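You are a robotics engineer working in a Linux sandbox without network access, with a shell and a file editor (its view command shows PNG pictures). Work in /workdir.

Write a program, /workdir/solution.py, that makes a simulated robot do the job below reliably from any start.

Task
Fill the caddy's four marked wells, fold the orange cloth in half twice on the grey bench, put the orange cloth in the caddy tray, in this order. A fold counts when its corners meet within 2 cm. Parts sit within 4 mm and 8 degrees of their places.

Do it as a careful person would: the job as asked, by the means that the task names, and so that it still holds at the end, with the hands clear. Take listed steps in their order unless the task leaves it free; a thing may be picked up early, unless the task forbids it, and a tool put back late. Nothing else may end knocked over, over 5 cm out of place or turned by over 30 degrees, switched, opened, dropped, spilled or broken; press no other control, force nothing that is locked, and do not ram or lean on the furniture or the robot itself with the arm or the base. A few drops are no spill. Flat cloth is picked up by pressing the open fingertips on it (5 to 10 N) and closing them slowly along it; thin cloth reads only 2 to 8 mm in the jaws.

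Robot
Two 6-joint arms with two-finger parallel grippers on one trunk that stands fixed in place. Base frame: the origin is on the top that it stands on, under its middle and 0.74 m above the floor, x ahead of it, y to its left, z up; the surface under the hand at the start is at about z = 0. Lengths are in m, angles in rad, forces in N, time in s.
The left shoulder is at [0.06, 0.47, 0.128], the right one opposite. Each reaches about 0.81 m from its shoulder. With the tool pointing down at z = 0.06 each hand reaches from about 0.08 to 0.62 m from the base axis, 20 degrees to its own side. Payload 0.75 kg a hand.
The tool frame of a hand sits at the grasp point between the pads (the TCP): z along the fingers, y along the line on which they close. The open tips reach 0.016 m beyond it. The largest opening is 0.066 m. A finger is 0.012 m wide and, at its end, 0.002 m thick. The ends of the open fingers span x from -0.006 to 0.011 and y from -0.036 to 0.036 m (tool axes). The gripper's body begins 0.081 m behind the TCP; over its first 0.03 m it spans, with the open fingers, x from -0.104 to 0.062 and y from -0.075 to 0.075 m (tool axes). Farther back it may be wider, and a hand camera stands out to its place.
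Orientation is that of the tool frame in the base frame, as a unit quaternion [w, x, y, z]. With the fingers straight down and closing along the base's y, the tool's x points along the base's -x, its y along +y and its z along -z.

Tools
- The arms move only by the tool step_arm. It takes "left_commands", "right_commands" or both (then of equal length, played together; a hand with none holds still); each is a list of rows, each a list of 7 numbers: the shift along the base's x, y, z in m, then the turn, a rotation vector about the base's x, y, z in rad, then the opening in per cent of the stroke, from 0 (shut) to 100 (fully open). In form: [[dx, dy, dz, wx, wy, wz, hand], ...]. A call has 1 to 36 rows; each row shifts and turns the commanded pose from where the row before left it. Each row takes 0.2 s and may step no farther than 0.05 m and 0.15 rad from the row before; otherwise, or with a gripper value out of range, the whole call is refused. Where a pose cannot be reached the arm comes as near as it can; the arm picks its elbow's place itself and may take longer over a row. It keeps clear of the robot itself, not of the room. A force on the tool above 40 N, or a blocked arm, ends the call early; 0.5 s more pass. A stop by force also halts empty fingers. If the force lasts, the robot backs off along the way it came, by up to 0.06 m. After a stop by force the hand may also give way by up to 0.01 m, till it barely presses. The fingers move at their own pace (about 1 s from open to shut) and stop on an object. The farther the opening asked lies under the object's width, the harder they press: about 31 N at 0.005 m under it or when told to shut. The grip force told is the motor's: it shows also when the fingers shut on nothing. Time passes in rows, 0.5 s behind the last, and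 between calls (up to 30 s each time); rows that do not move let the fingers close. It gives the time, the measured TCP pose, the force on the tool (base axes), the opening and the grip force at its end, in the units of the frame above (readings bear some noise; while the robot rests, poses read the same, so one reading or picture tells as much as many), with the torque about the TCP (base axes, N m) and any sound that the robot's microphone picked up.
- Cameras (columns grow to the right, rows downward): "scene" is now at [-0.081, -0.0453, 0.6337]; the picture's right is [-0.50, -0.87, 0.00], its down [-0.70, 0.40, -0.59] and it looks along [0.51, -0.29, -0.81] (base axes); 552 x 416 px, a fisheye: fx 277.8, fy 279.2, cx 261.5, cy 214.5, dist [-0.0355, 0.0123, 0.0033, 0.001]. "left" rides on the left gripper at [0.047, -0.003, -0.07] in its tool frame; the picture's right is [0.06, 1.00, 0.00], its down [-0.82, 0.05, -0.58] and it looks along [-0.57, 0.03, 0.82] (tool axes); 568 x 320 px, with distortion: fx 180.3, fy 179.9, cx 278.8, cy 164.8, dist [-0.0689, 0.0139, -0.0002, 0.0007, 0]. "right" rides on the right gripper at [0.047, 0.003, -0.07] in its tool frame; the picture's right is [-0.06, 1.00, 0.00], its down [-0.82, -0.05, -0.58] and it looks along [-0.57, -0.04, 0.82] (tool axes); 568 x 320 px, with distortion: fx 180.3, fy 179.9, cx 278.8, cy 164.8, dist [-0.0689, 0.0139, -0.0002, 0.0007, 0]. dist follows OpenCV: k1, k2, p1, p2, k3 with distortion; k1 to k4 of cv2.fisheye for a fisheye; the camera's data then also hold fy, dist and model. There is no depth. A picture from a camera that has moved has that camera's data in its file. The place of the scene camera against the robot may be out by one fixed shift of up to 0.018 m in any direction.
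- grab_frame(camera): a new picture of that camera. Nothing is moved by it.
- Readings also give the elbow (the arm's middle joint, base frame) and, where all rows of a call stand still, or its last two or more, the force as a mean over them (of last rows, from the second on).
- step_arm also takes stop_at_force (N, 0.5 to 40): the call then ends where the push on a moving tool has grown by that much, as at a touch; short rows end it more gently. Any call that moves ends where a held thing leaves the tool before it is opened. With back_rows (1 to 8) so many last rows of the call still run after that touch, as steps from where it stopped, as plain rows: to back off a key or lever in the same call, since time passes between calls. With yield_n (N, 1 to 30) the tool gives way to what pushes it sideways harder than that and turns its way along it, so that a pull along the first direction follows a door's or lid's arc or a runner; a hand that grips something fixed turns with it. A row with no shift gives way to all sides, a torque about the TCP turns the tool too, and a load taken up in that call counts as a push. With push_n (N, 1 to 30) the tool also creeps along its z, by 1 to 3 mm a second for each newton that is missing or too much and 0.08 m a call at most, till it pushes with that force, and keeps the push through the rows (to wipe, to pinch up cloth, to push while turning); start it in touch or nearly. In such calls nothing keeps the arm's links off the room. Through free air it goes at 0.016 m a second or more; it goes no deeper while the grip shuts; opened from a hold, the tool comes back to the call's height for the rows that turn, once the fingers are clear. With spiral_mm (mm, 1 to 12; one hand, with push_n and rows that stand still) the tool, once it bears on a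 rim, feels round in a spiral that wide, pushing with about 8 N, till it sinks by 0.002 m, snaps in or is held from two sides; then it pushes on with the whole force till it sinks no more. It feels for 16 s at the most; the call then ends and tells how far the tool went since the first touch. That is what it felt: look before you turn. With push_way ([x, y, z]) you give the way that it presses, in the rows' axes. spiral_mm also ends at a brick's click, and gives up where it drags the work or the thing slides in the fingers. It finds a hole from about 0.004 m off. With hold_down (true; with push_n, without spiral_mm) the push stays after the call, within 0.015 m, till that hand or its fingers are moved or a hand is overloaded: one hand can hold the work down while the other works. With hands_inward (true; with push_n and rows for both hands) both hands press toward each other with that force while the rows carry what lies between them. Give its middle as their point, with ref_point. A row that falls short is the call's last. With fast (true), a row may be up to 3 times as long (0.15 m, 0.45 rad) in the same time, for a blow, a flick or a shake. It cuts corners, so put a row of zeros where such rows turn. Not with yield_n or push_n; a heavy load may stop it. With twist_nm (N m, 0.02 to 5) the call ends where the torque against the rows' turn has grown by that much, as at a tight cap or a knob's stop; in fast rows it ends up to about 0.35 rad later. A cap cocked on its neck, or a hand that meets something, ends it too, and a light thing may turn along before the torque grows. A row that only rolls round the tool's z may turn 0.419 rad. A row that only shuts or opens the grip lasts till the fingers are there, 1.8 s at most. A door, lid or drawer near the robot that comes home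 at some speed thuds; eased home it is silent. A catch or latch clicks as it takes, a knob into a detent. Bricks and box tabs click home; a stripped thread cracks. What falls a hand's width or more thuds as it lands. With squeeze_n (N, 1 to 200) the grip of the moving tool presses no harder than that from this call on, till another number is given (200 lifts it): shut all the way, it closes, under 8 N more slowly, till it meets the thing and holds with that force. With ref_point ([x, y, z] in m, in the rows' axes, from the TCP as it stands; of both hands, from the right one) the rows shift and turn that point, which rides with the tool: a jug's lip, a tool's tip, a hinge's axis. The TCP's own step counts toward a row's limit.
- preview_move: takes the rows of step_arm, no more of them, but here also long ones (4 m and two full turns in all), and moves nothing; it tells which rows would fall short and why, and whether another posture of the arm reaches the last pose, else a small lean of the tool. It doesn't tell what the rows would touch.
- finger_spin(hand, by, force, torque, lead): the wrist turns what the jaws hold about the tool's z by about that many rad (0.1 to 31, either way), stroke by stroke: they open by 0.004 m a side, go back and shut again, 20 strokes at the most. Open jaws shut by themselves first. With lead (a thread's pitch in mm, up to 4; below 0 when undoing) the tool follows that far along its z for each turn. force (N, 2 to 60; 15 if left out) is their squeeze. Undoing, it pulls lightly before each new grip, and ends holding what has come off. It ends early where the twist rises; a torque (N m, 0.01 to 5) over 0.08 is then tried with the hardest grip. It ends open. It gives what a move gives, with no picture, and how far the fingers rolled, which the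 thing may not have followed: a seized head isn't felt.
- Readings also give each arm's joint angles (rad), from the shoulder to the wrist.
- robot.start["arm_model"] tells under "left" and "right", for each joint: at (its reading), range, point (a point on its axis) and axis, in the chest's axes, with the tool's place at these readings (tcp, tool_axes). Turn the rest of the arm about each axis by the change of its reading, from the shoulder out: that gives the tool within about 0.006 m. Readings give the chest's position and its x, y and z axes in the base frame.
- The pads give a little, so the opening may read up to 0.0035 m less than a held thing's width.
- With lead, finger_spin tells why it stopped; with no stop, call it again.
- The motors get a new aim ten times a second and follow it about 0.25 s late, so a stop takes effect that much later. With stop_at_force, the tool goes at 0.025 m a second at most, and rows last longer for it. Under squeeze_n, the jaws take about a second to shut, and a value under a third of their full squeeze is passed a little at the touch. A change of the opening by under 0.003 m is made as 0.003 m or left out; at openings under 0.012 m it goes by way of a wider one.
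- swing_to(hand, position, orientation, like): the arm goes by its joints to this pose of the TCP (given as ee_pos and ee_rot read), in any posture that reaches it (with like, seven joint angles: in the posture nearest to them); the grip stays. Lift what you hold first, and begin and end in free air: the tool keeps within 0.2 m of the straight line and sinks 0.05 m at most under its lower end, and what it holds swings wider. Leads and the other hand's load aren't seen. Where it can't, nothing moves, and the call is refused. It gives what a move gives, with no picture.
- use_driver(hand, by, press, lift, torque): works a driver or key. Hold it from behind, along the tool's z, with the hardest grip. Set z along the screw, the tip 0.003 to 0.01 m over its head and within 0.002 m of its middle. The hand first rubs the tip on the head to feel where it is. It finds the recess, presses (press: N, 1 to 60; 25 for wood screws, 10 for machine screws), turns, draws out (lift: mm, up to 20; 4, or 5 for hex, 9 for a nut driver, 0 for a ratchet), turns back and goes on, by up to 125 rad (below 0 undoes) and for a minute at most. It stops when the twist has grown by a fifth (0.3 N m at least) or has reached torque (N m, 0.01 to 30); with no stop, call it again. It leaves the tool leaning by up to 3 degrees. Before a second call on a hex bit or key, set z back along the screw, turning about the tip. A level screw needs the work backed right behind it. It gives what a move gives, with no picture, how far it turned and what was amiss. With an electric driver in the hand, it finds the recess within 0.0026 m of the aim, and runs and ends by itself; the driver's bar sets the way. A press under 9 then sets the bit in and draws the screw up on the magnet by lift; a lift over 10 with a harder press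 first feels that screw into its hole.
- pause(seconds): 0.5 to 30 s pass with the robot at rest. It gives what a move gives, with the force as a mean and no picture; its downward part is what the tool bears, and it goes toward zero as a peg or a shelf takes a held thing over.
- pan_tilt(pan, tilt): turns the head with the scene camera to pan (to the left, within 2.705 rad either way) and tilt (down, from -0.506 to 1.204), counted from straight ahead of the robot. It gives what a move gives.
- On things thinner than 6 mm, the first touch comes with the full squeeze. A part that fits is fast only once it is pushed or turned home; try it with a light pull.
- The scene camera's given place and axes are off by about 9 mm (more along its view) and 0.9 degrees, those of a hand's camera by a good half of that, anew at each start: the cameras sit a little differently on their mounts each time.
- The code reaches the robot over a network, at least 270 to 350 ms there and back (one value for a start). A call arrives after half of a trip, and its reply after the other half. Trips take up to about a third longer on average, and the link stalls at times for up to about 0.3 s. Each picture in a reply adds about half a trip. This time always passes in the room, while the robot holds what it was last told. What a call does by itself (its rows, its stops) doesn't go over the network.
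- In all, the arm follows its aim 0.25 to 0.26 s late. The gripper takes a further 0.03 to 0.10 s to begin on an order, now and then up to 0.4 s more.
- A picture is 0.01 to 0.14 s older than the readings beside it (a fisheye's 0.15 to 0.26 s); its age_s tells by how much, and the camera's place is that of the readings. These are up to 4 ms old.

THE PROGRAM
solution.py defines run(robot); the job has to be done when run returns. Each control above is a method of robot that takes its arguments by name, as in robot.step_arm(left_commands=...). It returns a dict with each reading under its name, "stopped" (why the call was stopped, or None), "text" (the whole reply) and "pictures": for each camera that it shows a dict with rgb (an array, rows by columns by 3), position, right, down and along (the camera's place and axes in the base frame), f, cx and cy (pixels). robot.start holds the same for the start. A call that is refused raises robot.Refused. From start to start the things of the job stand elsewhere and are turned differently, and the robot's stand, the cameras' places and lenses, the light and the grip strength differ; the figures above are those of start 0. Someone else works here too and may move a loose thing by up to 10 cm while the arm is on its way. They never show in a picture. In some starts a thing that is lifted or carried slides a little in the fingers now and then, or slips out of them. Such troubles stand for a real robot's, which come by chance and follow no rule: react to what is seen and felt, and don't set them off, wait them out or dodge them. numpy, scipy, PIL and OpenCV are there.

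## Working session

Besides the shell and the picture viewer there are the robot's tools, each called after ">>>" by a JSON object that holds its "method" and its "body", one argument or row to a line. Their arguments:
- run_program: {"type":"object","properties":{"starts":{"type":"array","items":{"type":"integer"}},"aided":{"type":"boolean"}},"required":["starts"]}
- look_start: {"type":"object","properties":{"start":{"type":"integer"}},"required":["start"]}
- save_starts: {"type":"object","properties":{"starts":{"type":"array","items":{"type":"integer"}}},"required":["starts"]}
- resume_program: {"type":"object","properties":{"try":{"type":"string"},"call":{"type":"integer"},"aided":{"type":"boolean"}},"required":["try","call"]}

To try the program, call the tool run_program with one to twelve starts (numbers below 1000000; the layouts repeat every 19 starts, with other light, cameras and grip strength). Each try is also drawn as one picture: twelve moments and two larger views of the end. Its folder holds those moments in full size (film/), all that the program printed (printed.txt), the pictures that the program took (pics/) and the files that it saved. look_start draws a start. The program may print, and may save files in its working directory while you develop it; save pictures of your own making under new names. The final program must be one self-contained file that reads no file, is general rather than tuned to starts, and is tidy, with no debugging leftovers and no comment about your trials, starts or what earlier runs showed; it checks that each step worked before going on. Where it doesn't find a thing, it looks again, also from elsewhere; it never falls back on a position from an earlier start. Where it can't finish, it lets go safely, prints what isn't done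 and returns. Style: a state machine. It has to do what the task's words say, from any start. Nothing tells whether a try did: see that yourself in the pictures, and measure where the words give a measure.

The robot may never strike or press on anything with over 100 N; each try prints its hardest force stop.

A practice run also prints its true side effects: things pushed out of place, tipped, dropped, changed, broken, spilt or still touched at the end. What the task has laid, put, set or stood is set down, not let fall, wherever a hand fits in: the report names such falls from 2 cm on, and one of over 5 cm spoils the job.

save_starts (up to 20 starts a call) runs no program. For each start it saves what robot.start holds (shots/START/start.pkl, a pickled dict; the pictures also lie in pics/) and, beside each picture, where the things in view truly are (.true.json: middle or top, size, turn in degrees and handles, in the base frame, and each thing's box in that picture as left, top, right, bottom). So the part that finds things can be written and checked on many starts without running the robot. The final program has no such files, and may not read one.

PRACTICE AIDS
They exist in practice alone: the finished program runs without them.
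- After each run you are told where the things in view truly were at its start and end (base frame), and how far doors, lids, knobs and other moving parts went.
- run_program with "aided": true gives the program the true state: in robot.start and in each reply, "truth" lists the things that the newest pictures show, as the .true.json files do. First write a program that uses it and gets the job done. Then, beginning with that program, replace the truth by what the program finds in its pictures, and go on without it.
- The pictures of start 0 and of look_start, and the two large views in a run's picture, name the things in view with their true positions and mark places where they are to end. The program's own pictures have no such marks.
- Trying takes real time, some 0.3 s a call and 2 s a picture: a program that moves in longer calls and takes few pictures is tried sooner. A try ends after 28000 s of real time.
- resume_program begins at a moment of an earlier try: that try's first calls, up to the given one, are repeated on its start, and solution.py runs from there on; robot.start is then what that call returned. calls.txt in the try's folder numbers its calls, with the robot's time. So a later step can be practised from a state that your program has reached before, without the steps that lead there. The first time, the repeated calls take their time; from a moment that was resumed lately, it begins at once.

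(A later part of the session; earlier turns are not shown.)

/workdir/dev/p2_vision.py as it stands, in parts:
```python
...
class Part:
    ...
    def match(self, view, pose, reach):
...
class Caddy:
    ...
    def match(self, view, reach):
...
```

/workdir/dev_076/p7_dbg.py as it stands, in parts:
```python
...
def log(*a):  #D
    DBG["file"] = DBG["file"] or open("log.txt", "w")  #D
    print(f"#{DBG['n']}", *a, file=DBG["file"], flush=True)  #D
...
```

```bash
cd /workdir; cat dev/p9_fold.py | sed -n 330,590p
```

```text
        self.check_hold(HANDS)
        T("hang")  #D
        self.carry_edge(TRAIL + RETURN, 0.02)
        T("short")  #D
        self.check_hold(HANDS)
        for hand in HANDS:
            tip, inside = level(arms.point(hand, TIP)), facing(arms.pose[hand][1])
            guesses[hand] = Corner(1.0, tip - 0.07 * along - self.insets[hand] * inside, unit(inside + along))
        return self.close_fold if self.see_targets(guesses, 0.06) == 2 and self.lies_flat() else self.lay_again

    def lies_flat(self):
        """Whether the lower corners are the ends of a whole side. Each new lift makes the cloth's edges rougher."""
        left, right = self.targets.values()
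        return (abs(np.linalg.norm(left.tip - right.tip) - SIDE) < 0.025
                and min(left.score, right.score) > 0.4 / self.tries["lift"] ** 1.5)

    def lay_again(self):
        self.carry_edge(RETURN[::-1], 0.03)
        return self.lay_half if self.tries["lay"] < 2 else self.spread_cloth

    def aim_fold(self, lead=0.0):
        """The hold that lays the held corners on those of the lower half, or so much to the left of their track."""
        left, right = (corner.tip for corner in self.targets.values())
        across = unit(left - right)
        along = np.cross(across, UP) * np.sign(self.hold.along[0])
        middle = (left + right + (self.insets["right"] - self.insets["left"]) * across) / 2
        return Hold(middle + lead * np.cross(UP, along), along, self.hold.span)

    def close_fold(self):
        """Lowers the held corners onto the others, looking at these once more from close by, and lets go."""
        track, self.hold = self.hold, self.aim_fold(LEAD)
        self.lower_edge([(SHORT + 0.004, HIGH)])
        if self.see_targets(self.targets, 0.025) < 2:
            self.hold = track
            return self.lay_again
        origin, along, _ = self.hold = self.aim_fold(LEAD)
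        self.lower_edge([(SHORT, HIGH), (SHORT, LOW)])
        self.let_go({hand: -along for hand in HANDS})
        self.creases.append(along)
        T("FOLD1")  #D
        self.iron(origin + SHORT * along, -along)
        T("FOLD1p")  #D
        return self.survey_cloth

    def lift_strip(self):
        """Takes the strip up by both corners of its far end, with both layers."""
        end = self.lead.edge
        along, poses = -end.out, abreast(end.middle, -end.out, END_SPAN)
        self.plans = {hand: Pinch(0.0, corner, poses[hand][1]) for hand, corner in zip(HANDS, (end.left, end.right))}
        plans, left, right = self.pinch_edge(2)
        self.hold, self.way_back = Hold((left + right) / 2, along, np.linalg.norm(left - right)), self.lay_strip
        self.carry_edge([(0.035, 0.045)], 0.02)
        T("up")  #D
        self.check_hold(HANDS)
        self.check_bare(plans["left"].corner)
        return self.fold_strip

    def lay_strip(self):
        """Takes the strip's end back down."""
        self.carry_edge(((0.0, 0.045), (-0.015, LOW)), 0.02)
        self.let_go({hand: -self.hold.along for hand in HANDS})
        return self.survey_cloth

    def fold_strip(self):
        """Lowers the held end just short of the other end, and strokes it forward out of the fingers."""
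        arms, (origin, along, span), guesses = self.arms, self.hold, {}
        self.hold = Hold(origin + (NEAR - origin[0]) * along, along, span)
        self.carry_edge(FLIP, 0.02)
        T("over")  #D
        for hand in HANDS:
            tip, inside = level(arms.point(hand, TIP)), facing(arms.pose[hand][1])
            guesses[hand] = Corner(1.0, tip + 0.04 * along - self.insets[hand] * inside, unit(inside - along))
        if not self.see_targets(guesses, 0.05):
            raise Setback("the strip's other end is not in sight")
        for _ in range(3):
            aimed = self.hold = self.aim_fold()
            self.lower_edge([(-UNROLL - 0.004, HIGH, PITCH)])
            self.check_hold(HANDS)
            self.see_targets(self.targets, 0.035)
            origin, along, _ = self.hold = self.aim_fold()
            if np.linalg.norm(origin - aimed.origin) < 0.008:
                break
        self.lower_edge([(-UNROLL, HIGH, PITCH), (-UNROLL, 0.022, PITCH)])
        self.way_back = None
        lower = np.cos(PITCH) * along - np.sin(PITCH) * UP
        arms.work_jaws({hand: [0.01, 0.02, 0.03] for hand in HANDS}, {hand: np.tile(0.002 * lower, (3, 1)) for hand in HANDS})
        T("opened"); log("  tips", [arms.point(hand, TIP) for hand in HANDS])  #D
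        arms.shift({hand: 0.05 * UP + 0.02 * along for hand in HANDS}, 0.02)
        T("wiped")  #D
        self.creases.append(-along)
        self.iron(origin - UNROLL * along, along)
        T("FOLD2"); snap(arms.look("left"), "w")  #D
        if V.get("stop"): return None  #D
        return self.survey_cloth

    # ------------------------------------------------------------ moving the folded cloth

    def course(self):
        """The places of the folded cloth's middle and the ways that its leading edge faces, from here to the goal."""
        edge, goal, facing_there, depth = self.lead
        angle, shares = np.clip(wrap(bearing(facing_there) - bearing(edge.out)), -1.9, 1.9), np.linspace(0, 1, 7)
        begin, end = edge.middle - depth / 2 * edge.out, goal - depth / 2 * facing_there
        log("TURN", round(np.degrees(angle)), begin, end)  #D
        self.creases = [turn(angle * UP) @ crease for crease in self.creases]
        return begin + np.outer(shares ** 1.5, end - begin), np.array([turn(s * angle * UP) @ edge.out for s in shares])

    def press_path(self, hand, spots, outs):
        """The cost and poses of the best way for a hand to press on these spots, its jaws along these directions."""
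        obstacles, options = self.obstacles(), []
        for flip, lean in product((np.pi / 2, -np.pi / 2), (0.0, 0.3, -0.3, 0.55, -0.55)):
            poses, costs = [], []
            for spot, out in zip(spots, outs):
                axes = tool_axes(bearing(out) + flip, lean)
                axes = turn(np.cross(self.tilt(hand, spot, axes), UP)) @ axes
                leant = within_reach(hand, spot - axes @ TIP, axes, 0.575)[1]
                poses.append((spot - leant @ TIP, leant))
                costs.append(min(room_cost(hand, *poses[-1], obstacles), 20) + 10 * np.linalg.norm(turn_between(axes, leant)))
            wraps = np.abs(np.diff([spin_of(hand, pose) for pose in poses])).max() > 3
            options.append((max(costs) + np.mean(costs) + 2 * lean ** 2 + 50 * wraps, poses))
        return min(options, key=first)

    def shove(self, paths, opening, force):
        self.reach_for({hand: (poses[0][0] + 0.06 * UP, poses[0][1]) for hand, poses in paths.items()}, opening)
        self.slide(paths, force)

    def turn_strip(self):
        """Presses on the strip near both ends, and slides and turns it as a whole, keeping it taut."""
        (spots, outs), options = self.course(), []
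        arms = np.linspace(0.092, 0.096, len(outs))[:, None] * outs
        for side in (1, -1):
            (left, right) = self.press_path("left", spots + side * arms, outs), self.press_path("right", spots - side * arms, outs)
            crossed = (side * outs[:, 1]).min() < -0.45 or not all(map(apart, left[1], right[1]))
            options.append((left[0] + right[0] + 50 * crossed, {"left": left[1], "right": right[1]}))
        log("  costs", [round(o[0], 1) for o in options])  #D
        self.shove(min(options, key=first)[1], 0.004, 6)
        return self.survey_cloth

    def turn_square(self):
        """Presses the open fingers on the middle of the folded cloth, and slides and turns it as a whole."""
        spots, outs = self.course()
        cost, poses, hand = min(((*self.press_path(hand, spots, outs), hand) for hand in HANDS), key=first)
        log("  cost", hand, round(cost, 1))  #D
        self.shove({hand: poses}, STROKE, 8)
        return self.survey_cloth

    def spine_pose(self, point, out):
        """The right hand's pose with the fingertips at a point and the jaws about along a direction, clear of the parts."""
        obstacles, options = self.obstacles(), []
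        for skew, lean in product((0.0, 0.2, 0.4), (0.0, 0.15, 0.3, 0.45, 0.6)):
            axes = tool_axes(bearing(out) + np.pi / 2 + skew, lean)
            axes = within_reach("right", point - axes @ TIP, axes, 0.57)[1]
            cost = min(room_cost("right", point - axes @ TIP, axes, obstacles[obstacles[:, 3] > 0.03]), 20)
            options.append((cost + 2 * lean ** 2 + 10 * skew ** 2 + 100 * axes[2, 1] ** 2, axes))
        cost, axes = min(options, key=first)
        log("  spine", round(cost, 1), round(np.degrees(lean_of(axes))), round(np.degrees(axes[2, 1])))  #D
        return point - axes @ TIP, axes

    def take_square(self):
        """Pinches the folded cloth by the middle of its spine."""
        arms, hand, edge = self.arms, "right", self.lead.edge
        tcp, axes = self.spine_pose(edge.middle, edge.out)
        self.reach_for({hand: (tcp + 0.08 * axes[:, 2] / axes[2, 2], axes)}, STROKE)
        outline = Outline(arms.look(hand), edge.middle, 0.16, 0.001)
        show(outline, outline.corners(), [edge.middle], "h")  #D
        offsets = outline.points[outline.seen] - edge.middle
        spine = offsets[(np.abs(np.cross(edge.out, offsets)[:, 2]) < 0.03) & (np.abs(offsets @ edge.out) < 0.05)]
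        if len(spine) < 10:
            raise Setback("the folded cloth is not where it was")
        spot = edge.middle + (np.median(spine @ edge.out) + JAWS / 2 - SPINE_BITE) * edge.out
        axes = turn(np.cross(self.tilt(hand, spot, axes), UP)) @ axes
        T("before")  #D
        self.pinch({hand: (spot - axes @ TIP, axes)}, {hand: -edge.out}, 4)
        arms.shift({hand: 0.03 * UP}, 0.015)
        T("pinched"); snap(arms.look(hand), "w")  #D
        self.check_hold([hand])
        return self.stow_cloth

    def stow_cloth(self):
        """Draws the cloth over the tray's wall and sets it down beyond the middle, so that its tail comes in too."""
        arms, hand, pull = self.arms, "right", self.lead.facing
        tray = level(self.caddy.at(Caddy.TRAY))
        log("CARRY", tray, pull)  #D
        for distance, height in STOW:
            arms.move({hand: [self.spine_pose(tray + distance * pull + height * UP, pull)]}, 0.012, 1.0)
            T("carry")  #D
        arms.work_jaws({hand: [0.01, 0.018, 0.026]}, {hand: np.tile(0.004 * pull, (3, 1))})
        arms.shift({hand: 0.12 * UP}, 0.03)
        T("STOWED")  #D
        return self.check_tray

    def check_tray(self):
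        """From above, a cloth that lies in the tray has the caddy all round it. Any other is slid farther in."""
        arms, hand, tray = self.arms, "right", level(self.caddy.at(Caddy.TRAY))
        self.tries["tray"] += 1
        self.reach_for({hand: (tray + 0.17 * UP - 0.07 * AHEAD, tool_axes(0.0))}, STROKE)
        view = arms.look(hand)
        view.free &= ~np.any([part.cover(view, pose, 0.012) for part, pose in self.parts.items()], 0)
        outline = Outline(view, tray, 0.2, 0.001)
        snap(view, "w")  #D
        plan = outline.plan
        teal = plan.lay(view, view.mask("teal")) * plan.fill(self.caddy.outline(margin=0.04)) > 0.5
        rim = np.float32(hull(plan.points[teal] if teal.sum() > 2000 else self.caddy.outline()))
        outside = outline.points[[cv2.pointPolygonTest(rim, point[:2], True) < -0.002 for point in outline.points]]
        log("TRAY", len(outside), outline.seen.mean().round(2), round(outline.area / SIDE ** 2, 2), outline.middle - tray, truth("caddy tray"), truth() and truth()["centre"]); T("END")  #D
        self.stowed = len(outside) < 4 and np.linalg.norm(outline.middle - tray) < 0.05
        if np.linalg.norm(outline.middle - tray) > 0.1:
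            self.tries["tray"] = 0
            return self.survey_cloth
        if self.stowed or self.tries["tray"] > 3:
            return self.survey
        inward = unit(outline.middle - outside.mean(0)) if len(outside) else unit(tray - outline.middle)
        spots = [outline.middle + distance * inward + 0.006 * UP for distance in (0.01, 0.03)]
        self.shove({hand: [self.spine_pose(spot, self.lead.facing) for spot in spots]}, 0.02, 4)
        return self.check_tray

    # ------------------------------------------------------------ setbacks

    def free_cloth(self):
        """Lays down whatever of the cloth is still held, and lets go."""
        arms, way_back, self.way_back = self.arms, self.way_back, None
        if way_back:
            return way_back
        shut = [hand for hand in HANDS if arms.opening[hand] == 0]
        if shut:
            arms.move({hand: [(level(arms.pose[hand][0], 0.04), arms.pose[hand][1])] for hand in shut}, 0.02)
            arms.grip({hand: 0.03 for hand in shut}, 3)
        arms.shift({hand: 0.06 * UP for hand in HANDS}, 0.03)
        return self.check_tray if self.tries["tray"] else self.survey_cloth

    def report(self):
        """Prints what is left undone."""
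        undone = [f"the {part.name} is not in its well" for part in PARTS if part not in self.seated]
        undone += ["the cloth is not folded twice"] * (len(self.creases) < 2)
        undone += ["the cloth is not in the tray"] * (not self.stowed)
        print("Not done: " + "; ".join(undone) if undone else "Done.")

    def run(self, state=None):
        state = state or self.survey
        began = time.time()  #D
        while state and self.tries["setback"] < SETBACKS + 5:
            if time.time() - began > V.get("cap", 2300) and state == self.survey_cloth: break  #D
            log("== STATE", state.__name__, self.arms.reply["t"], self.move and self.move.part.name)  #D
            try:
                state = state()
            except (Setback, self.arms.robot.Refused) as setback:
                log("SETBACK", setback)  #D
                self.tries["setback"] += 1
                state = self.free_cloth if self.tries["cloth"] and self.held is None else self.recover
        T("LAST")  #D
        self.report()


def run(robot):
    robot = Spy(robot)  #D
    Job(robot).run()
```

```bash
cd /workdir; cat dev/p5_cloth.py; cat tmp/f2.py; cat tmp/h3.txt
```

```text
# ---------------------------------------------------------------- the cloth

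SIDE = 0.275                # length of the cloth's edges
INSET = 0.018               # an edge is pinched this far from its end
BITE = 0.035                # the length of cloth that a pinch gathers
JAWS = 0.06                 # the opening at which a pinch begins
END_SPAN = 0.08             # about as far apart the fingertips hold the end of the strip that the first fold makes
PITCH = 0.65                # how far the fingers point back when they let the strip's end go
VAGUE = 0.05                # a corner with a score this low is no more than a point on an edge

Corner = namedtuple("Corner", "score tip inward")
Edge = namedtuple("Edge", "flaw left right middle span out")      # its corners as one sees them from outside
Pinch = namedtuple("Pinch", "cost corner axes")


def fit_line(points):
    """The middle of the points, their direction from the first to the last, and how far they stray from it."""
    middle = points.mean(0)
    _, spread, axes = np.linalg.svd(points - middle, full_matrices=False)
    return middle, axes[0] * np.sign(axes[0] @ (points[-1] - points[0])), spread[1] / np.sqrt(len(points))


def crossing(a, along_a, b, along_b):
    return a + along_a * np.cross(b - a, along_b)[2] / (np.cross(along_a, along_b)[2] + 1e-12)


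class Outline:
    """The cloth's outline on the bench as one picture shows it, counter-clockwise in even steps."""

    STEP = 0.002

    def __init__(self, view, middle, half, cell):
        self.plan = plan = Plan(middle, half, cell, 0.002)
        orange = np.uint8(plan.lay(view, view.mask("orange", 1.2) & view.free) > 0.5)
        contours = cv2.findContours(orange, cv2.RETR_EXTERNAL, cv2.CHAIN_APPROX_NONE)[0]
        contour = max(contours, key=cv2.contourArea, default=np.zeros((1, 1, 2), np.int32))
        self.area = cv2.contourArea(contour) * cell ** 2
        if self.area < 3e-4:
            raise Setback("the cloth is not in sight")
        points = gaussian_filter1d(plan.place(contour[::-1, 0]), 1.0, axis=0, mode="wrap")
        length = np.r_[0, np.cumsum(np.linalg.norm(np.diff(points, axis=0), axis=1))]
        steps = np.arange(0, length[-1], self.STEP)
        self.points = np.c_[np.interp(steps, length, points[:, 0]), np.interp(steps, length, points[:, 1]), 0 * steps]
        clear = cv2.erode(np.uint8(view.free), np.ones((7, 7), np.uint8), borderValue=0)
        self.seen = view.holds(clear, view.project(self.points))
        self.seen &= np.abs(self.points - middle)[:, :2].max(1) < half - 3 * cell
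        self.middle = level(plan.place(np.argwhere(plan.fill(self.points))[:, ::-1].mean(0)))
        self.view = view  #D

    def arm(self, index, side, length):
        """The outline that leads off a point to one side, as far as it is seen."""
        indices = (index + side * np.arange(2, int(length / self.STEP))) % len(self.points)
        return self.points[indices[np.cumprod(self.seen[indices]) > 0]]

    def corners(self, length=0.045):
        """The outline's tips, in its order; the score is near 1 for a sharp right angle between straight edges."""
        ahead, behind = (unit(np.roll(self.points, shift, axis=0) - self.points) for shift in (-7, 7))
        bend = np.arctan2(np.cross(-behind, ahead)[:, 2], (-behind * ahead).sum(1))
        corners = []
        for index in np.flatnonzero((bend > 0.6) & (bend == maximum_filter1d(bend, 13, mode="wrap")) & self.seen):
            arms = [self.arm(index, side, length) for side in (1, -1)]
            if min(map(len, arms)) < 6:
                continue
            (a, along_a, stray_a), (b, along_b, stray_b) = map(fit_line, arms)
            tip, angle = crossing(a, along_a, b, along_b), np.arccos(np.clip(along_a @ along_b, -1, 1))
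            blunt = np.linalg.norm(tip - self.points[index])
            flaws = np.array([(angle - 1.53) / 0.3, stray_a / 0.002, stray_b / 0.002, blunt / 0.007])
            tip = tip if blunt < 0.006 else self.points[index]
            corners.append(Corner(1 / (1 + flaws @ flaws), tip, unit(along_a + along_b)))
        return corners

    def edge(self, left, right):
        """The outline from one corner to another; the flaw is near 0 for a straight edge between square corners."""
        start, end = (np.linalg.norm(self.points - corner.tip, axis=1).argmin() for corner in (left, right))
        points = np.roll(self.points, -start, axis=0)[:(end - start) % len(self.points) + 1]
        along = unit(right.tip - left.tip)
        out = np.cross(along, UP)
        bow = np.abs((points - left.tip) @ out).max()
        slants = np.arccos(np.clip([along @ left.inward, -along @ right.inward], -1, 1))
        flaw = (bow / 0.015) ** 2 + (((slants - 0.75) / 0.25) ** 2).sum() + 0.3 * (1 / left.score + 1 / right.score - 2)
        return Edge(flaw, left, right, (left.tip + right.tip) / 2, np.linalg.norm(right.tip - left.tip), out)

    def hems(self, limit=3.5):
        """The edges that seem to be a whole side of the cloth, best first. Ripples shorten an opened cloth's sides."""
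        edges = [self.edge(*pair) for pair in permutations(self.corners(), 2)]
        slack = 0.03 if self.area > 0.75 * SIDE ** 2 else 0.018
        edges = [edge._replace(flaw=edge.flaw + max((edge.span - SIDE) / 0.015, (SIDE - edge.span) / slack) ** 2)
                 for edge in edges]
        return sorted((edge for edge in edges if edge.flaw < limit), key=first)

    def stretches(self):
        """The straight parts of the outline that begin at a corner; long ones from good corners first."""
        edges = []
        for corner, side in product(self.corners(), (1, -1)):
            points = self.arm(np.linalg.norm(self.points - corner.tip, axis=1).argmin(), side, 0.25)
            while len(points) * self.STEP > 0.14 and fit_line(points)[2] > 0.004:
                points = points[:-3]
            if len(points) * self.STEP > 0.14:
                along = fit_line(points)[1]
                edge = self.edge(*(corner, Corner(VAGUE, points[-1], unit(side * np.cross(UP, along) - along)))[::side])
                edges.append(edge._replace(flaw=-corner.score - 3 * edge.span))
        return sorted(edges, key=first)

    def is_folded(self, times):
        """Whether the outline is that of the cloth folded in half once, or twice."""
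        spans = np.sort([side.span for side in self.sides()])
        sizes = SIDE / np.array([2, 2, times, times])
        return np.abs(spans / sizes - 1.1).max() < 0.35 and abs(self.area / (sizes[0] * sizes[3]) - 1.02) < 0.25

    def sides(self):
        """The edges of the least rectangle round the outline."""
        tips = np.c_[cv2.boxPoints(cv2.minAreaRect(np.float32(self.points[:, :2]))), np.zeros(4)]
        alongs = unit(np.roll(tips, -1, 0) - tips)
        corners = [Corner(1.0, *corner) for corner in zip(tips, unit(alongs - np.roll(alongs, 1, 0)))]
        return [self.edge(*pair) for pair in zip(corners, corners[1:] + corners[:1])]


def facing(axes):
    """The way that a hand's camera faces."""
    return unit(np.cross(axes[:, 1], UP))


def sweep_of(plan):
    """The way into the cloth along the line of the jaws."""
    jaws = unit(level(plan.axes[:, 1]))
    return jaws * np.sign(jaws @ plan.corner.inward)


def pinch_at(plan, bite=BITE):
    """The pose with one fingertip on the cloth beside the corner and the other on the bench beyond the edge.

    A leaning finger stands on one end of its tip."""
    toe = TIP + [np.clip(-0.025 * plan.axes[2, 0], -0.005, 0.005), 0, 0]
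    return plan.corner.tip + INSET * facing(plan.axes) + (bite - JAWS / 2) * sweep_of(plan) - plan.axes @ toe, plan.axes


def lean_for(span):
    """How far the hands lean apart so that their bodies keep clear of each other, with the fingertips that near."""
    return np.interp(span, (0.07, 0.15, 0.22), (0.66, 0.42, 0.12))


def room_cost(hand, tcp, axes, obstacles):
    """Lower for more room round the open hand and a more natural posture; infinite where it cannot be done."""
    if not (reachable(hand, tcp, axes, 0.58) and reachable(hand, tcp + 0.03 * UP, axes)):
        return np.inf
    near = np.vstack([obstacles[np.linalg.norm(obstacles[:, :2] - tcp[:2], axis=1) < 0.22], POLE])
    room = clearance(tcp + hand_points(STROKE) @ axes.T, near)
    return 0.3 * spin_of(hand, (tcp, axes)) ** 2 + max(0.0, 0.02 - room) ** 2 / 1e-4 if room > 0.003 else np.inf


def pinches(hand, corner, other, obstacles):
    """The ways to pinch an edge at one end, facing the other, with both fingertips on the bench."""
    plans = []
    for skew, lean in product((0.0, 0.25, -0.25), (0.0, 0.15, -0.15, 0.3, -0.3, 0.45, 0.6)):
        plan = Pinch(0.0, corner, tool_axes(bearing(other.tip - corner.tip) + skew, lean))
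        cost = 16 * skew ** 2 + 3 * (lean - 0.1) ** 2 + room_cost(hand, *pinch_at(plan), obstacles)
        plans.append(plan._replace(cost=cost))
    return plans


def pinch_pair(edge, obstacles):
    """Pinches for both hands at an edge's ends, or None."""
    pairs = [(left.cost + right.cost, left, right) for a, b in ((edge.left, edge.right), (edge.right, edge.left))
             if unit(a.tip - b.tip)[1] > -0.15
             for left, right in product(pinches("left", a, b, obstacles), pinches("right", b, a, obstacles))]
    for cost, *plans in sorted(pairs, key=first):
        if cost < 6 and apart(*map(pinch_at, plans)):
            return dict(zip(HANDS, plans))
    return None


def abreast(middle, along, span, pitch=0.0):
    """The poses of both hands that hold an edge across a direction, their fingertips that far apart.

    The fingers are pitched back against that direction, as far as the arm's reach allows."""
    left, poses = np.cross(UP, along) * np.sign(along[0]), {}
    for hand, outside in zip(HANDS, (left, -left)):
        for angle in np.linspace(pitch, 0.0, 14):
            axes = turn(angle * np.cross(UP, along)) @ tool_axes(bearing(-outside), lean_for(span))
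            poses[hand] = (middle + span / 2 * outside - axes @ TIP, axes)
            if reachable(hand, *poses[hand]):
                break
    return poses


def flip_cost(end, along, obstacles):
    """The cost of folding the strip over from the end that has its middle there."""
    places = [end + 0.005 * along] + [end + (x - end[0]) * along + 0.02 * UP for x in (0.2, 0.39)]
    return 20 * end[1] + sum(room_cost(hand, *pose, obstacles)
                             for place in places for hand, pose in abreast(place, along, END_SPAN).items())
import sys,re,glob,numpy as np
pre=sys.argv[1]; starts=sys.argv[2:] or sorted(int(d.split('start')[-1]) for d in glob.glob(f'/workdir/runs/{pre}_start*'))
for s in starts:
    on=False; rows=[]
    for l in open(f'/workdir/runs/{pre}_start{s}/log.txt'):
        if 'STATE lift_strip' in l: on=True; rows=[]; first=None
        if on and ' T ' in l:
            c=np.array([[int(v) for v in g.split()] for g in re.findall(r'\[([-\d ]+)\]',l.split('meet')[0])]); tag=l.split()[2]
            if first is None: first=c; o=np.argsort(c[:,0]); lo=sorted(o[:2],key=lambda i:c[i,2]); hi=sorted(o[2:],key=lambda i:c[i,2])
            if tag=='before': rows.append(f"e_lo {c[lo[1]]-c[lo[0]]} e_hi {c[hi[1]]-c[hi[0]]}")
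            elif tag in('pinched','peeled','up'): pass
            else: m=c[lo].mean(0)*[1,1,0]; rows.append(f"{tag:7s} A {np.round(c[hi[0]]-m).astype(int)} B {np.round(c[hi[1]]-m).astype(int)} low {np.round((c[lo]-first[lo]).mean(0)).astype(int)}")
            if tag=='FOLD2': on=False; print('--',s, l.split('meet')[1].strip()); rows=[r for i,r in enumerate(rows) if not(i+1<len(rows) and rows[i+1][:4]==r[:4])]; print('   '+'\n   '.join(re.sub(r'\s+',' ',r) for r in rows[:-1]))
```

```bash
cd /workdir; cat > tmp/g1.py <<'E'
# fold-1 story: upper minus lower corner (along, left, z) per side, in mm
import sys,re,glob,numpy as np
def Ts(pre,s):
    out=[];state=None
    for l in open(f'/workdir/runs/{pre}_start{s}/log.txt'):
        if '== STATE' in l: state=l.split()[3]
        if re.match(r'#\d+ T ',l):
            c=np.array([[int(v) for v in g.split()] for g in re.findall(r'\[([-\d ]+)\]',l.split('meet')[0])],float)
            out.append((l.split()[2],state,c,int(l.split()[0][1:]),l))
        elif re.match(r'#\d+ (PINCH|LOWER|AREA|corner|  tips|HOLD)',l): out.append((l.split()[1],state,None,int(l.split()[0][1:]),l))
    return out
f=lambda v:'('+' '.join('%3d'%round(x) for x in v)+')'
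def starts(pre): return sorted(int(d.split('start')[-1]) for d in glob.glob(f'/workdir/runs/{pre}_start*'))
if __name__=='__main__':
  pre=sys.argv[1]
  for s in sys.argv[2:] or starts(pre):
    L=Ts(pre,s); I=[i for i,x in enumerate(L) if x[0]=='FOLD1']
    for i in I:
        j=max(k for k in range(i) if L[k][0]=='hang'); c=L[j][2]; o=np.argsort(-c[:,2]); up=sorted(o[:2],key=lambda k:-c[k,1]); c=L[i][2]; lo=sorted(o[2:],key=lambda k:-c[k,1])
        left=(c[lo[0]]-c[lo[1]])*[1,1,0]; left/=np.linalg.norm(left); sg=-np.sign(c[lo,0].mean()-365); along=np.cross(left,[0,0,1])*sg; R=np.array([along,left,[0,0,1]])
        p=max(k for k in range(j) if L[k][0]=='PINCH'); pin=L[p][4].split(); ins=re.findall(r'float64\((.*?)\)',L[p][4])
        print('--',s,'sense',int(sg),'PINCH',pin[2],[round(1000*float(x)) for x in ins[:2]],ins[2:],'upper span',round(np.linalg.norm(c[up[0]]-c[up[1]])),'lower',round(np.linalg.norm(c[lo[0]]-c[lo[1]])))
        k=max(k for k in range(i) if L[k][0]=='short'); rows=[x for x in L[k+1:] if x[2] is not None]; downs=[x for x in rows if x[0]=='down' and x[3]<=L[i][3]]
        c0=downs[0][2]
        for x in [downs[0],downs[-1]]+[x for x in rows if x[3]>downs[-1][3] and x[0] in('opened','FOLD1','FOLD1p','before')][:4]:
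            c=x[2]
            if x[0]=='before':
                left=(c[lo[0]]-c[lo[1]])*[1,1,0]; left/=np.linalg.norm(left); R=np.array([np.cross(left,[0,0,1])*sg,left,[0,0,1]])
            print('   %-7s'%x[0],'L',f(R@(c[up[0]]-c[lo[0]])),'R',f(R@(c[up[1]]-c[lo[1]])),'' if x[0]=='before' else ' lower moved '+f(R@(c[lo[0]]-c0[lo[0]]))+f(R@(c[lo[1]]-c0[lo[1]])), ' z',c[lo,2].astype(int))
E
python tmp/g1.py 076; cat tmp/h3.txt | wc -l
```

```text
-- 1 sense 1 PINCH 237 [20, 4] ['0.64', '0.85'] upper span 271 lower 274
   down    L ( 31   4  53) R ( 26  19  47)  lower moved (  0   0   0)(  0   0   0)  z [13  5]
   down    L ( 24   4  27) R ( 25  15  20)  lower moved (  1   1  -3)(  1  -1   0)  z [10  5]
   opened  L (-27  -5  -3) R ( 25   4  12)  lower moved (  3  -1  -5)(-28  -7  -5)  z [8 0]
   FOLD1   L (-27  -5  -3) R ( 22   3   6)  lower moved (  3  -1  -5)(-27  -6  -1)  z [8 4]
   FOLD1p  L (-26  -4  -3) R ( -1   6   6)  lower moved (  5  -1  -5)(-28  -8  -1)  z [8 4]
   before  L (-26  -5  -3) R ( -2   6   6)   z [8 4]
-- 2 sense 1 PINCH 238 [15, 4] ['0.9', '0.84'] upper span 258 lower 274
   down    L ( 30  12  37) R ( 28  10  33)  lower moved (  0   0   0)(  0   0   0)  z [11  5]
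   down    L ( 26  10  13) R ( 29   9  10)  lower moved (  0   2  -1)( -1   0  -1)  z [10  4]
   opened  L (  9   6   1) R ( -1  21  -4)  lower moved ( -1   4  -8)( -2   0   0)  z [3 5]
   FOLD1   L ( 10   5   2) R ( -1  21  -4)  lower moved ( -1   4  -8)( -2   0   0)  z [3 5]
   FOLD1p  L (  7   5   2) R ( -1  23  -3)  lower moved (  2  -1  -8)( -2  -4  -1)  z [3 4]
   before  L (  6   5   2) R ( -2  20  -3)   z [3 4]
-- 5 sense -1 PINCH 214 [19, 24] ['0.93', '0.61'] upper span 264 lower 269
   down    L ( 26  -7  30) R ( 41  27  59)  lower moved (  0   0   0)(  0   0   0)  z [12  1]
   down    L ( 13  -6  -1) R ( 36  24  34)  lower moved ( 14  -2   4)( -4  -2   0)  z [16  1]
   opened  L (-21 -26 -14) R ( 15 -20  11)  lower moved ( 16 -20   4)(-18 -20   0)  z [16  1]
   FOLD1   L (-21 -26 -14) R ( 14 -18  15)  lower moved ( 16 -20   4)(-17 -20   0)  z [16  1]
   FOLD1p  L (-21 -27 -13) R ( 14 -18  15)  lower moved ( 16 -20   3)(-13 -22   0)  z [15  1]
   before  L (-23 -26 -11) R ( 11 -19  16)   z [13  1]
-- 7 sense 1 PINCH 204 [21, 22] ['0.96', '0.59'] upper span 265 lower 270
   down    L ( 32 -10  42) R ( 35   0  43)  lower moved (  0   0   0)(  0   0   0)  z [7 1]
   down    L ( 28  -6  16) R ( 34   1  16)  lower moved (-10   5   0)( -8   6   0)  z [7 1]
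   opened  L ( 14   6  -2) R (  6   7  10)  lower moved ( -7  11   0)(-15  15   0)  z [7 1]
   FOLD1   L ( 15   3   1) R (  7   7   9)  lower moved ( -7  11   0)(-16  15   0)  z [7 1]
   FOLD1p  L ( 13   4   0) R (  0   9   5)  lower moved ( -4  11   0)(-13  10   0)  z [7 1]
   before  L ( 13   4   0) R (  0   9   6)   z [7 1]
-- 9 sense -1 PINCH 213 [19, 19] ['0.89', '0.7'] upper span 268 lower 271
   down    L ( 25  -6  41) R ( 23  -7  46)  lower moved (  0   0   0)(  0   0   0)  z [2 1]
   down    L ( 23  -5  14) R ( 20 -10  22)  lower moved (  0   0   2)( -1   0   0)  z [4 1]
   opened  L ( -6  -8  -1) R ( 10  -5   3)  lower moved (  0   0   2)( -1   1   0)  z [4 1]
   FOLD1   L ( -6  -8  -1) R ( 10  -5   3)  lower moved (  0   0   2)( -1   1   0)  z [4 1]
   FOLD1p  L (-17 -10  -1) R (  9  -4   0)  lower moved (  4   0   0)(  4   1   0)  z [2 1]
   before  L (-17  -9  -1) R (  9  -4   0)   z [2 1]
-- 11 sense 1 PINCH 236 [20, 14] ['0.91', '0.87'] upper span 265 lower 275
   down    L ( 28   0  40) R ( 21  17  35)  lower moved (  0   0   0)(  0   0   0)  z [13  6]
   down    L ( 29   1  14) R ( 24  20   9)  lower moved ( -6   0  -1)( -1   0   0)  z [12  6]
   opened  L ( 10   4   3) R (  8  15  -2)  lower moved ( -3   3  -2)(-38  -4  -2)  z [11  4]
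   FOLD1   L (  9   4   2) R (  9  15  -2)  lower moved ( -3   3  -2)(-40  -5  -1)  z [11  5]
   FOLD1p  L (  6   6   4) R (  8  12  -3)  lower moved ( -5   0  -7)(-78  -6   0)  z [6 6]
   before  L (  7   7   3) R (  4  13  -3)   z [7 6]
-- 12 sense 1 PINCH 221 [22, 25] ['0.94', '0.4'] upper span 251 lower 271
   down    L ( 37   0  45) R ( 21  21  52)  lower moved (  0   0   0)(  0   0   0)  z [ 1 10]
   down    L ( 32   3  20) R ( 18  24  34)  lower moved (  0  -3   0)(  6  -6   0)  z [ 1 10]
   opened  L (  5  -1   7) R ( -7  19   9)  lower moved (  0  -3   0)(  2  -5  -5)  z [1 5]
   FOLD1   L (  5  -1   7) R ( -8  19   9)  lower moved (  0  -3   0)(  3  -5  -5)  z [1 5]
   FOLD1p  L ( -8   7   1) R ( -6  21  10)  lower moved ( -2  -8   0)(-33  -7  -4)  z [1 6]
   before  L ( -9   4   2) R ( -9  20  10)   z [1 5]
-- 16 sense 1 PINCH 218 [20, 21] ['0.7', '0.87'] upper span 270 lower 271
   down    L ( 45   0  43) R ( 32  12  57)  lower moved (  0   0   0)(  0   0   0)  z [12  1]
   down    L ( 28   5  15) R ( 22  16  24)  lower moved ( -4   5   2)( -3   4   4)  z [14  5]
   opened  L ( -6 -13   6) R ( 66  -1   1)  lower moved ( -7  -4  -5)(-35  -5   0)  z [7 1]
   FOLD1   L ( -6 -13   6) R ( 45  -7   3)  lower moved ( -7  -4  -5)(-36  -5   0)  z [7 1]
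   FOLD1p  L (-16 -13   8) R ( 37 -17  -2)  lower moved ( -1   0  -6)(-94   4   2)  z [6 3]
   before  L (-12 -17   8) R ( 28  -5   2)   z [6 1]
-- 17 sense 1 PINCH 226 [20, 22] ['0.85', '0.85'] upper span 257 lower 271
   down    L ( 39 -11  33) R ( 22   4  42)  lower moved (  0   0   0)(  0   0   0)  z [8 1]
   down    L ( 25  -6   4) R ( 21   8  15)  lower moved ( -9   4   1)(  2   4   0)  z [9 1]
   opened  L ( 12  -2   2) R (-10  14   3)  lower moved (-10   5  -1)(  1  -1   0)  z [7 1]
   FOLD1   L ( 12  -2   2) R (-10  14   3)  lower moved (-10   5  -1)(  1  -1   0)  z [7 1]
   FOLD1p  L (  5   1  -1) R ( -9  16   0)  lower moved ( -5   5  -2)(-60   8   0)  z [6 1]
   before  L (  6   4  -1) R (-18  12   2)   z [6 1]
-- 18 sense 1 PINCH 207 [20, 21] ['0.84', '0.6'] upper span 262 lower 266
   down    L ( 33  18  42) R ( 33  13  56)  lower moved (  0   0   0)(  0   0   0)  z [1 3]
   down    L ( 30  19  17) R ( 23  15  27)  lower moved ( -3  -1   0)(  3  -3   5)  z [1 8]
   opened  L (  1  14   3) R (-13  18   8)  lower moved ( -6   3   0)( -4   0   4)  z [1 7]
   FOLD1   L (  1  14   3) R (-13  18   9)  lower moved ( -5   3   0)( -4  -1   3)  z [1 6]
   FOLD1p  L ( -3  10   3) R (-17  15   7)  lower moved ( -2   3   0)( -4  -2   3)  z [1 6]
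   before  L ( -3   9   4) R (-17  19   8)   z [1 6]
13
```

```bash
cd /workdir; cat > tmp/g2.py <<'E'
# fold-2 story: corners relative to the mean of the lower two (along, left, z), mm
exec(open('/workdir/tmp/g1.py').read().replace("__name__=='__main__'","0"))
pre=sys.argv[1]
for s in sys.argv[2:] or starts(pre):
    L=Ts(pre,s)
    for i in [i for i,x in enumerate(L) if x[0]=='FOLD2']:
        j=max(k for k in range(i) if L[k][0]=='before'); c=L[j][2]; o=np.argsort(c[:,0]); near=list(o[:2]); far=list(o[2:])
        h=max(k for k in range(j) if L[k][0]=='hang'); top=set(np.argsort(-L[h][2][:,2])[:2])
        a1,b1=sorted(near,key=lambda k:k in top); a0,b0=sorted(far,key=lambda k:k in top)
        p=max(k for k in range(i) if L[k][0]=='PINCH'); ins=re.findall(r'float64\((.*?)\)',L[p][4])
        print('--',s,'PINCH',L[p][4].split()[2],[round(1000*float(x)) for x in ins[:2]],[round(float(x),2) for x in ins[2:]],'b0-a0',f(c[b0]-c[a0]),'b1-a1',f(c[b1]-c[a1]),'len',round(np.linalg.norm(c[a0]-c[a1])),round(np.linalg.norm(c[b0]-c[b1])))
        rows=[x for x in L[j+1:] if x[2] is not None]; downs=[x for x in rows if x[0]=='down' and x[3]<=L[i][3]]; c0=downs[-1][2]
        for x in [downs[-1]]+[x for x in rows if x[3]>downs[-1][3] and x[0] in('opened','wiped','FOLD2','before','pinched','STOWED','END')][:7]:
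            c=x[2]; m=(c[a0]+c[b0])/2*[1,1,0]; d=np.linalg.norm((c[:,None]-c),axis=2); d2=np.linalg.norm((c[:,None]-c)[...,:2],axis=2)
            print('   %-7s'%x[0],'a0',f(c[a0]-m),'a1',f(c[a1]-m),'b1',f(c[b1]-m),'max %2d xy %2d'%(d.max(),d2.max()),'low '+f((m-(c0[a0]+c0[b0])/2)[:2]) if x[0] in('opened','wiped','FOLD2') else '')
E
python tmp/g2.py 076
```

```text
-- 1 PINCH 75 [23, 22] [0.32, 0.91] b0-a0 ( -5  26  -3) b1-a1 (  6   2   6) len 276 266
   down    a0 (  2 -14   8) a1 (-28 -20  39) b1 (-26 -14  42) max 54 xy 43 
   opened  a0 (  2 -14   8) a1 (-14 -24  32) b1 ( -7 -14  34) max 47 xy 39 low (  0   2)
   wiped   a0 (  4 -12   2) a1 (  1 -24   8) b1 (  6   0  10) max 36 xy 36 low (  0   4)
   FOLD2   a0 (  4 -14   1) a1 (  4 -20   6) b1 (  6   8   1) max 34 xy 34 low ( -4   4)
   before  a0 (  4 -14   1) a1 (  4 -20   6) b1 (  6   8   1) max 34 xy 34 
   pinched a0 (  2 -14   1) a1 (  6 -18   9) b1 (  6   8   1) max 33 xy 33 
   STOWED  a0 ( -2 -10   5) a1 (  8 -24  13) b1 ( 12   4   6) max 33 xy 33 
   END     a0 ( -2 -10   5) a1 (  8 -24  13) b1 ( 12   4   6) max 33 xy 33 
-- 2 PINCH 60 [28, 22] [0.22, 0.89] b0-a0 (  5  -6   2) b1-a1 ( 20   3  -3) len 274 258
   down    a0 ( -1   0   9) a1 (-38 -16  22) b1 (-30 -12  33) max 43 xy 42 
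   opened  a0 (  1  -2   2) a1 (-29 -23  36) b1 (-19 -20  35) max 49 xy 37 low (  0   7)
   wiped   a0 ( -1   0   6) a1 (-19 -19  31) b1 ( -9 -12  27) max 36 xy 27 low (  1   7)
   FOLD2   a0 (  0  -4   1) a1 ( -2 -10  13) b1 ( -4  -6  13) max 17 xy 13 low (  0  10)
   before  a0 (  0  -4   1) a1 ( -2 -10  13) b1 ( -4  -6  13) max 17 xy 13 
   pinched a0 ( -1  -4   1) a1 ( -2  -4  12) b1 ( -7   0  14) max 14 xy  8 
   STOWED  a0 ( -4   3   7) a1 (  3  -9  19) b1 ( -5  -6  18) max 18 xy 13 
   END     a0 ( -4   3   7) a1 (  3  -9  19) b1 ( -5  -6  18) max 18 xy 13 
-- 5 PINCH 72 [23, 23] [0.18, 0.04] b0-a0 (  1   6  15) b1-a1 (  0  13  -1) len 267 268
   down    a0 ( -2  -2   1) a1 (-36  -2  26) b1 (-26  10  44) max 50 xy 38 
   opened  a0 ( -1  -3   1) a1 (-24  -6  31) b1 ( -8  -4  38) max 37 xy 26 low ( -1   8)
   wiped   a0 ( -2  -4   1) a1 (  2  -8  21) b1 ( 30  -4   7) max 32 xy 32 low (  0   9)
   FOLD2   a0 ( -2  -3   1) a1 ( 15  -5  20) b1 ( 28  -1   9) max 31 xy 30 low ( -5   8)
   before  a0 ( -2  -3   1) a1 ( 14  -5  20) b1 ( 28  -2   9) max 31 xy 30 
   pinched a0 ( -2  -2   1) a1 ( 16  -8  18) b1 ( 28  -2   9) max 31 xy 30 
   STOWED  a0 ( -2  -1   5) a1 ( 23  -9  19) b1 ( 28  -1  14) max 31 xy 30 
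   END     a0 ( -2  -1   5) a1 ( 23  -9  19) b1 ( 28  -1  14) max 31 xy 30 
-- 7 PINCH 85 [22, 23] [0.95, 0.9] b0-a0 (  5 -13   0) b1-a1 (  9   1   6) len 274 269
   down    a0 ( -2   6   7) a1 (-42  -6  25) b1 (-24  -9  43) max 47 xy 44 
   opened  a0 ( -3   6   6) a1 (-36  -8  33) b1 ( -9  -4  33) max 46 xy 39 low (  0   0)
   wiped   a0 ( -4   6   6) a1 (-20  -3  25) b1 (  4   1  12) max 31 xy 24 low (  1   1)
   FOLD2   a0 ( -4   6   5) a1 ( -7   2  21) b1 (  4   2   8) max 22 xy 13 low ( -2  -2)
   before  a0 ( -2   6   5) a1 ( -8   4  21) b1 (  4   2   8) max 22 xy 14 
   pinched a0 ( -4   6   4) a1 (-10   2  21) b1 (  3   2   8) max 23 xy 15 
   STOWED  a0 ( -6   8  10) a1 ( -6   0  24) b1 (  6  -2  12) max 23 xy 18 
   END     a0 ( -6   8  10) a1 ( -6   0  24) b1 (  6  -2  12) max 23 xy 18 
-- 9 PINCH 49 [25, 24] [0.06, 0.92] b0-a0 (  4  -9   0) b1-a1 (  9  17  -1) len 274 270
   down    a0 ( -2   4   1) a1 (-20 -36  31) b1 (-20 -18  37) max 53 xy 44 
   opened  a0 ( -2   4   1) a1 (-16 -37  23) b1 ( -4 -16  30) max 48 xy 43 low (  0   2)
   wiped   a0 ( -2   4   1) a1 ( -4 -38   6) b1 ( 22 -19  14) max 42 xy 42 low (  0   2)
   FOLD2   a0 ( -2   4   1) a1 (  6 -36   6) b1 ( 22 -17  14) max 41 xy 40 low (-10   2)
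   before  a0 ( -2   4   1) a1 (  6 -36   6) b1 ( 22 -16  15) max 41 xy 41 
   pinched a0 ( -2   4   1) a1 (  2 -36   8) b1 ( 21 -18  14) max 39 xy 39 
   STOWED  a0 ( -2   8   5) a1 ( -4 -36  11) b1 ( 18 -22  19) max 44 xy 44 
   END     a0 ( -2   8   5) a1 ( -4 -36  11) b1 ( 18 -22  19) max 44 xy 44 
-- 11 PINCH 58 [25, 26] [0.69, 0.35] b0-a0 (  7  -7   3) b1-a1 ( 13  -4  -3) len 276 270
   down    a0 ( -4   4   8) a1 (-26 -34  33) b1 (-20 -30  39) max 49 xy 42 
   opened  a0 ( -4   3   8) a1 (-36 -37  40) b1 ( -8 -33  37) max 60 xy 53 low (  3   0)
   wiped   a0 ( -5   4   6) a1 ( -1 -22  11) b1 (  6 -12   9) max 25 xy 25 low (  4   4)
   FOLD2   a0 ( -5   3   5) a1 ( -2 -13  10) b1 (  5  -8  10) max 17 xy 16 low (  0   0)
   before  a0 ( -5   3   4) a1 ( -2 -13  10) b1 (  5  -8  10) max 17 xy 16 
   pinched a0 ( -4   4   4) a1 ( -4 -14   9) b1 (  4  -8  10) max 17 xy 17 
   STOWED  a0 ( -8   6  13) a1 (  2 -16  12) b1 (  7 -10  12) max 24 xy 24 
   END     a0 ( -8   6  13) a1 (  2 -16  12) b1 (  7 -10  12) max 24 xy 24 
-- 16 PINCH 71 [21, 20] [0.92, 0.81] b0-a0 (-17  12   8) b1-a1 ( -4 -28   2) len 275 266
   down    a0 (  8  -4   8) a1 (-30 -20  15) b1 (-24 -32  20) max 44 xy 43 
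   opened  a0 (  8  -3   4) a1 (-26 -20  21) b1 (-13 -29  33) max 44 xy 38 low (  2   8)
   wiped   a0 (  9  -2   6) a1 (-24 -20  19) b1 (  4 -22  21) max 39 xy 37 low (  2  11)
   FOLD2   a0 (  9  -2   6) a1 (-10 -15  19) b1 ( 18 -20  15) max 34 xy 34 low ( -6   8)
   before  a0 (  9  -2   6) a1 (-10 -15  19) b1 ( 18 -20  15) max 34 xy 34 
   pinched a0 (  9  -2   5) a1 (-12 -16  18) b1 ( 17 -20  17) max 34 xy 34 
   STOWED  a0 (  8   2  12) a1 ( 74 -110  20) b1 ( 98 -108  16) max 148 xy 148 
   END     a0 (  8   2  12) a1 ( 74 -110  20) b1 ( 98 -108  16) max 148 xy 148 
-- 17 PINCH 91 [24, 28] [0.1, 0.75] b0-a0 (  5  -5  -1) b1-a1 (  9  19   2) len 269 262
   down    a0 ( -2   2   5) a1 (-36 -36  13) b1 (-34  -2  30) max 51 xy 51 
   opened  a0 ( -2   2   4) a1 (-60 -40   6) b1 (-60  -8  24) max 73 xy 73 low (  6  -3)
   wiped   a0 ( -2   2   8) a1 (-64 -38   6) b1 (-69 -12  11) max 75 xy 75 low ( 14   0)
   FOLD2   a0 ( -2   4   4) a1 ( 29 -12  12) b1 ( 21  14   1) max 35 xy 34 low ( 16   0)
   before  a0 ( -2   4   4) a1 ( 32  -8  12) b1 ( 20  18   1) max 36 xy 36 
   pinched a0 ( -3   4   4) a1 ( 31  -6  12) b1 ( 19  18   1) max 36 xy 35 
   STOWED  a0 ( -6   8   9) a1 ( 33  -8  12) b1 ( 21  16  12) max 41 xy 41 
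   END     a0 ( -6   8   9) a1 ( 33  -8  12) b1 ( 21  16  12) max 41 xy 41 
-- 18 PINCH 68 [21, 20] [0.17, 0.9] b0-a0 (  9   3   4) b1-a1 ( 19  17   8) len 270 261
   down    a0 ( -4  -2   1) a1 (-52 -10  33) b1 (-16   5  29) max 62 xy 56 
   opened  a0 ( -4  -2   1) a1 (-40 -14  34) b1 ( -4   6  18) max 53 xy 45 low (  0   0)
   wiped   a0 ( -4  -2   1) a1 (-36 -15  35) b1 (-10   7   3) max 52 xy 43 low (  0   0)
   FOLD2   a0 ( -5  -2   1) a1 (-21  -6  18) b1 ( -8  10   1) max 30 xy 27 low ( -4   2)
   before  a0 ( -5  -3   1) a1 (-20  -6  18) b1 ( -8  10   1) max 30 xy 26 
   pinched a0 ( -6  -2   1) a1 (-20 -13  18) b1 ( -8   8   1) max 33 xy 29 
   STOWED  a0 ( -8   2   5) a1 (-10 -24  22) b1 ( -2  -2  10) max 32 xy 27 
   END     a0 ( -8   2   5) a1 (-10 -24  22) b1 ( -2  -2  10) max 32 xy 27 
```

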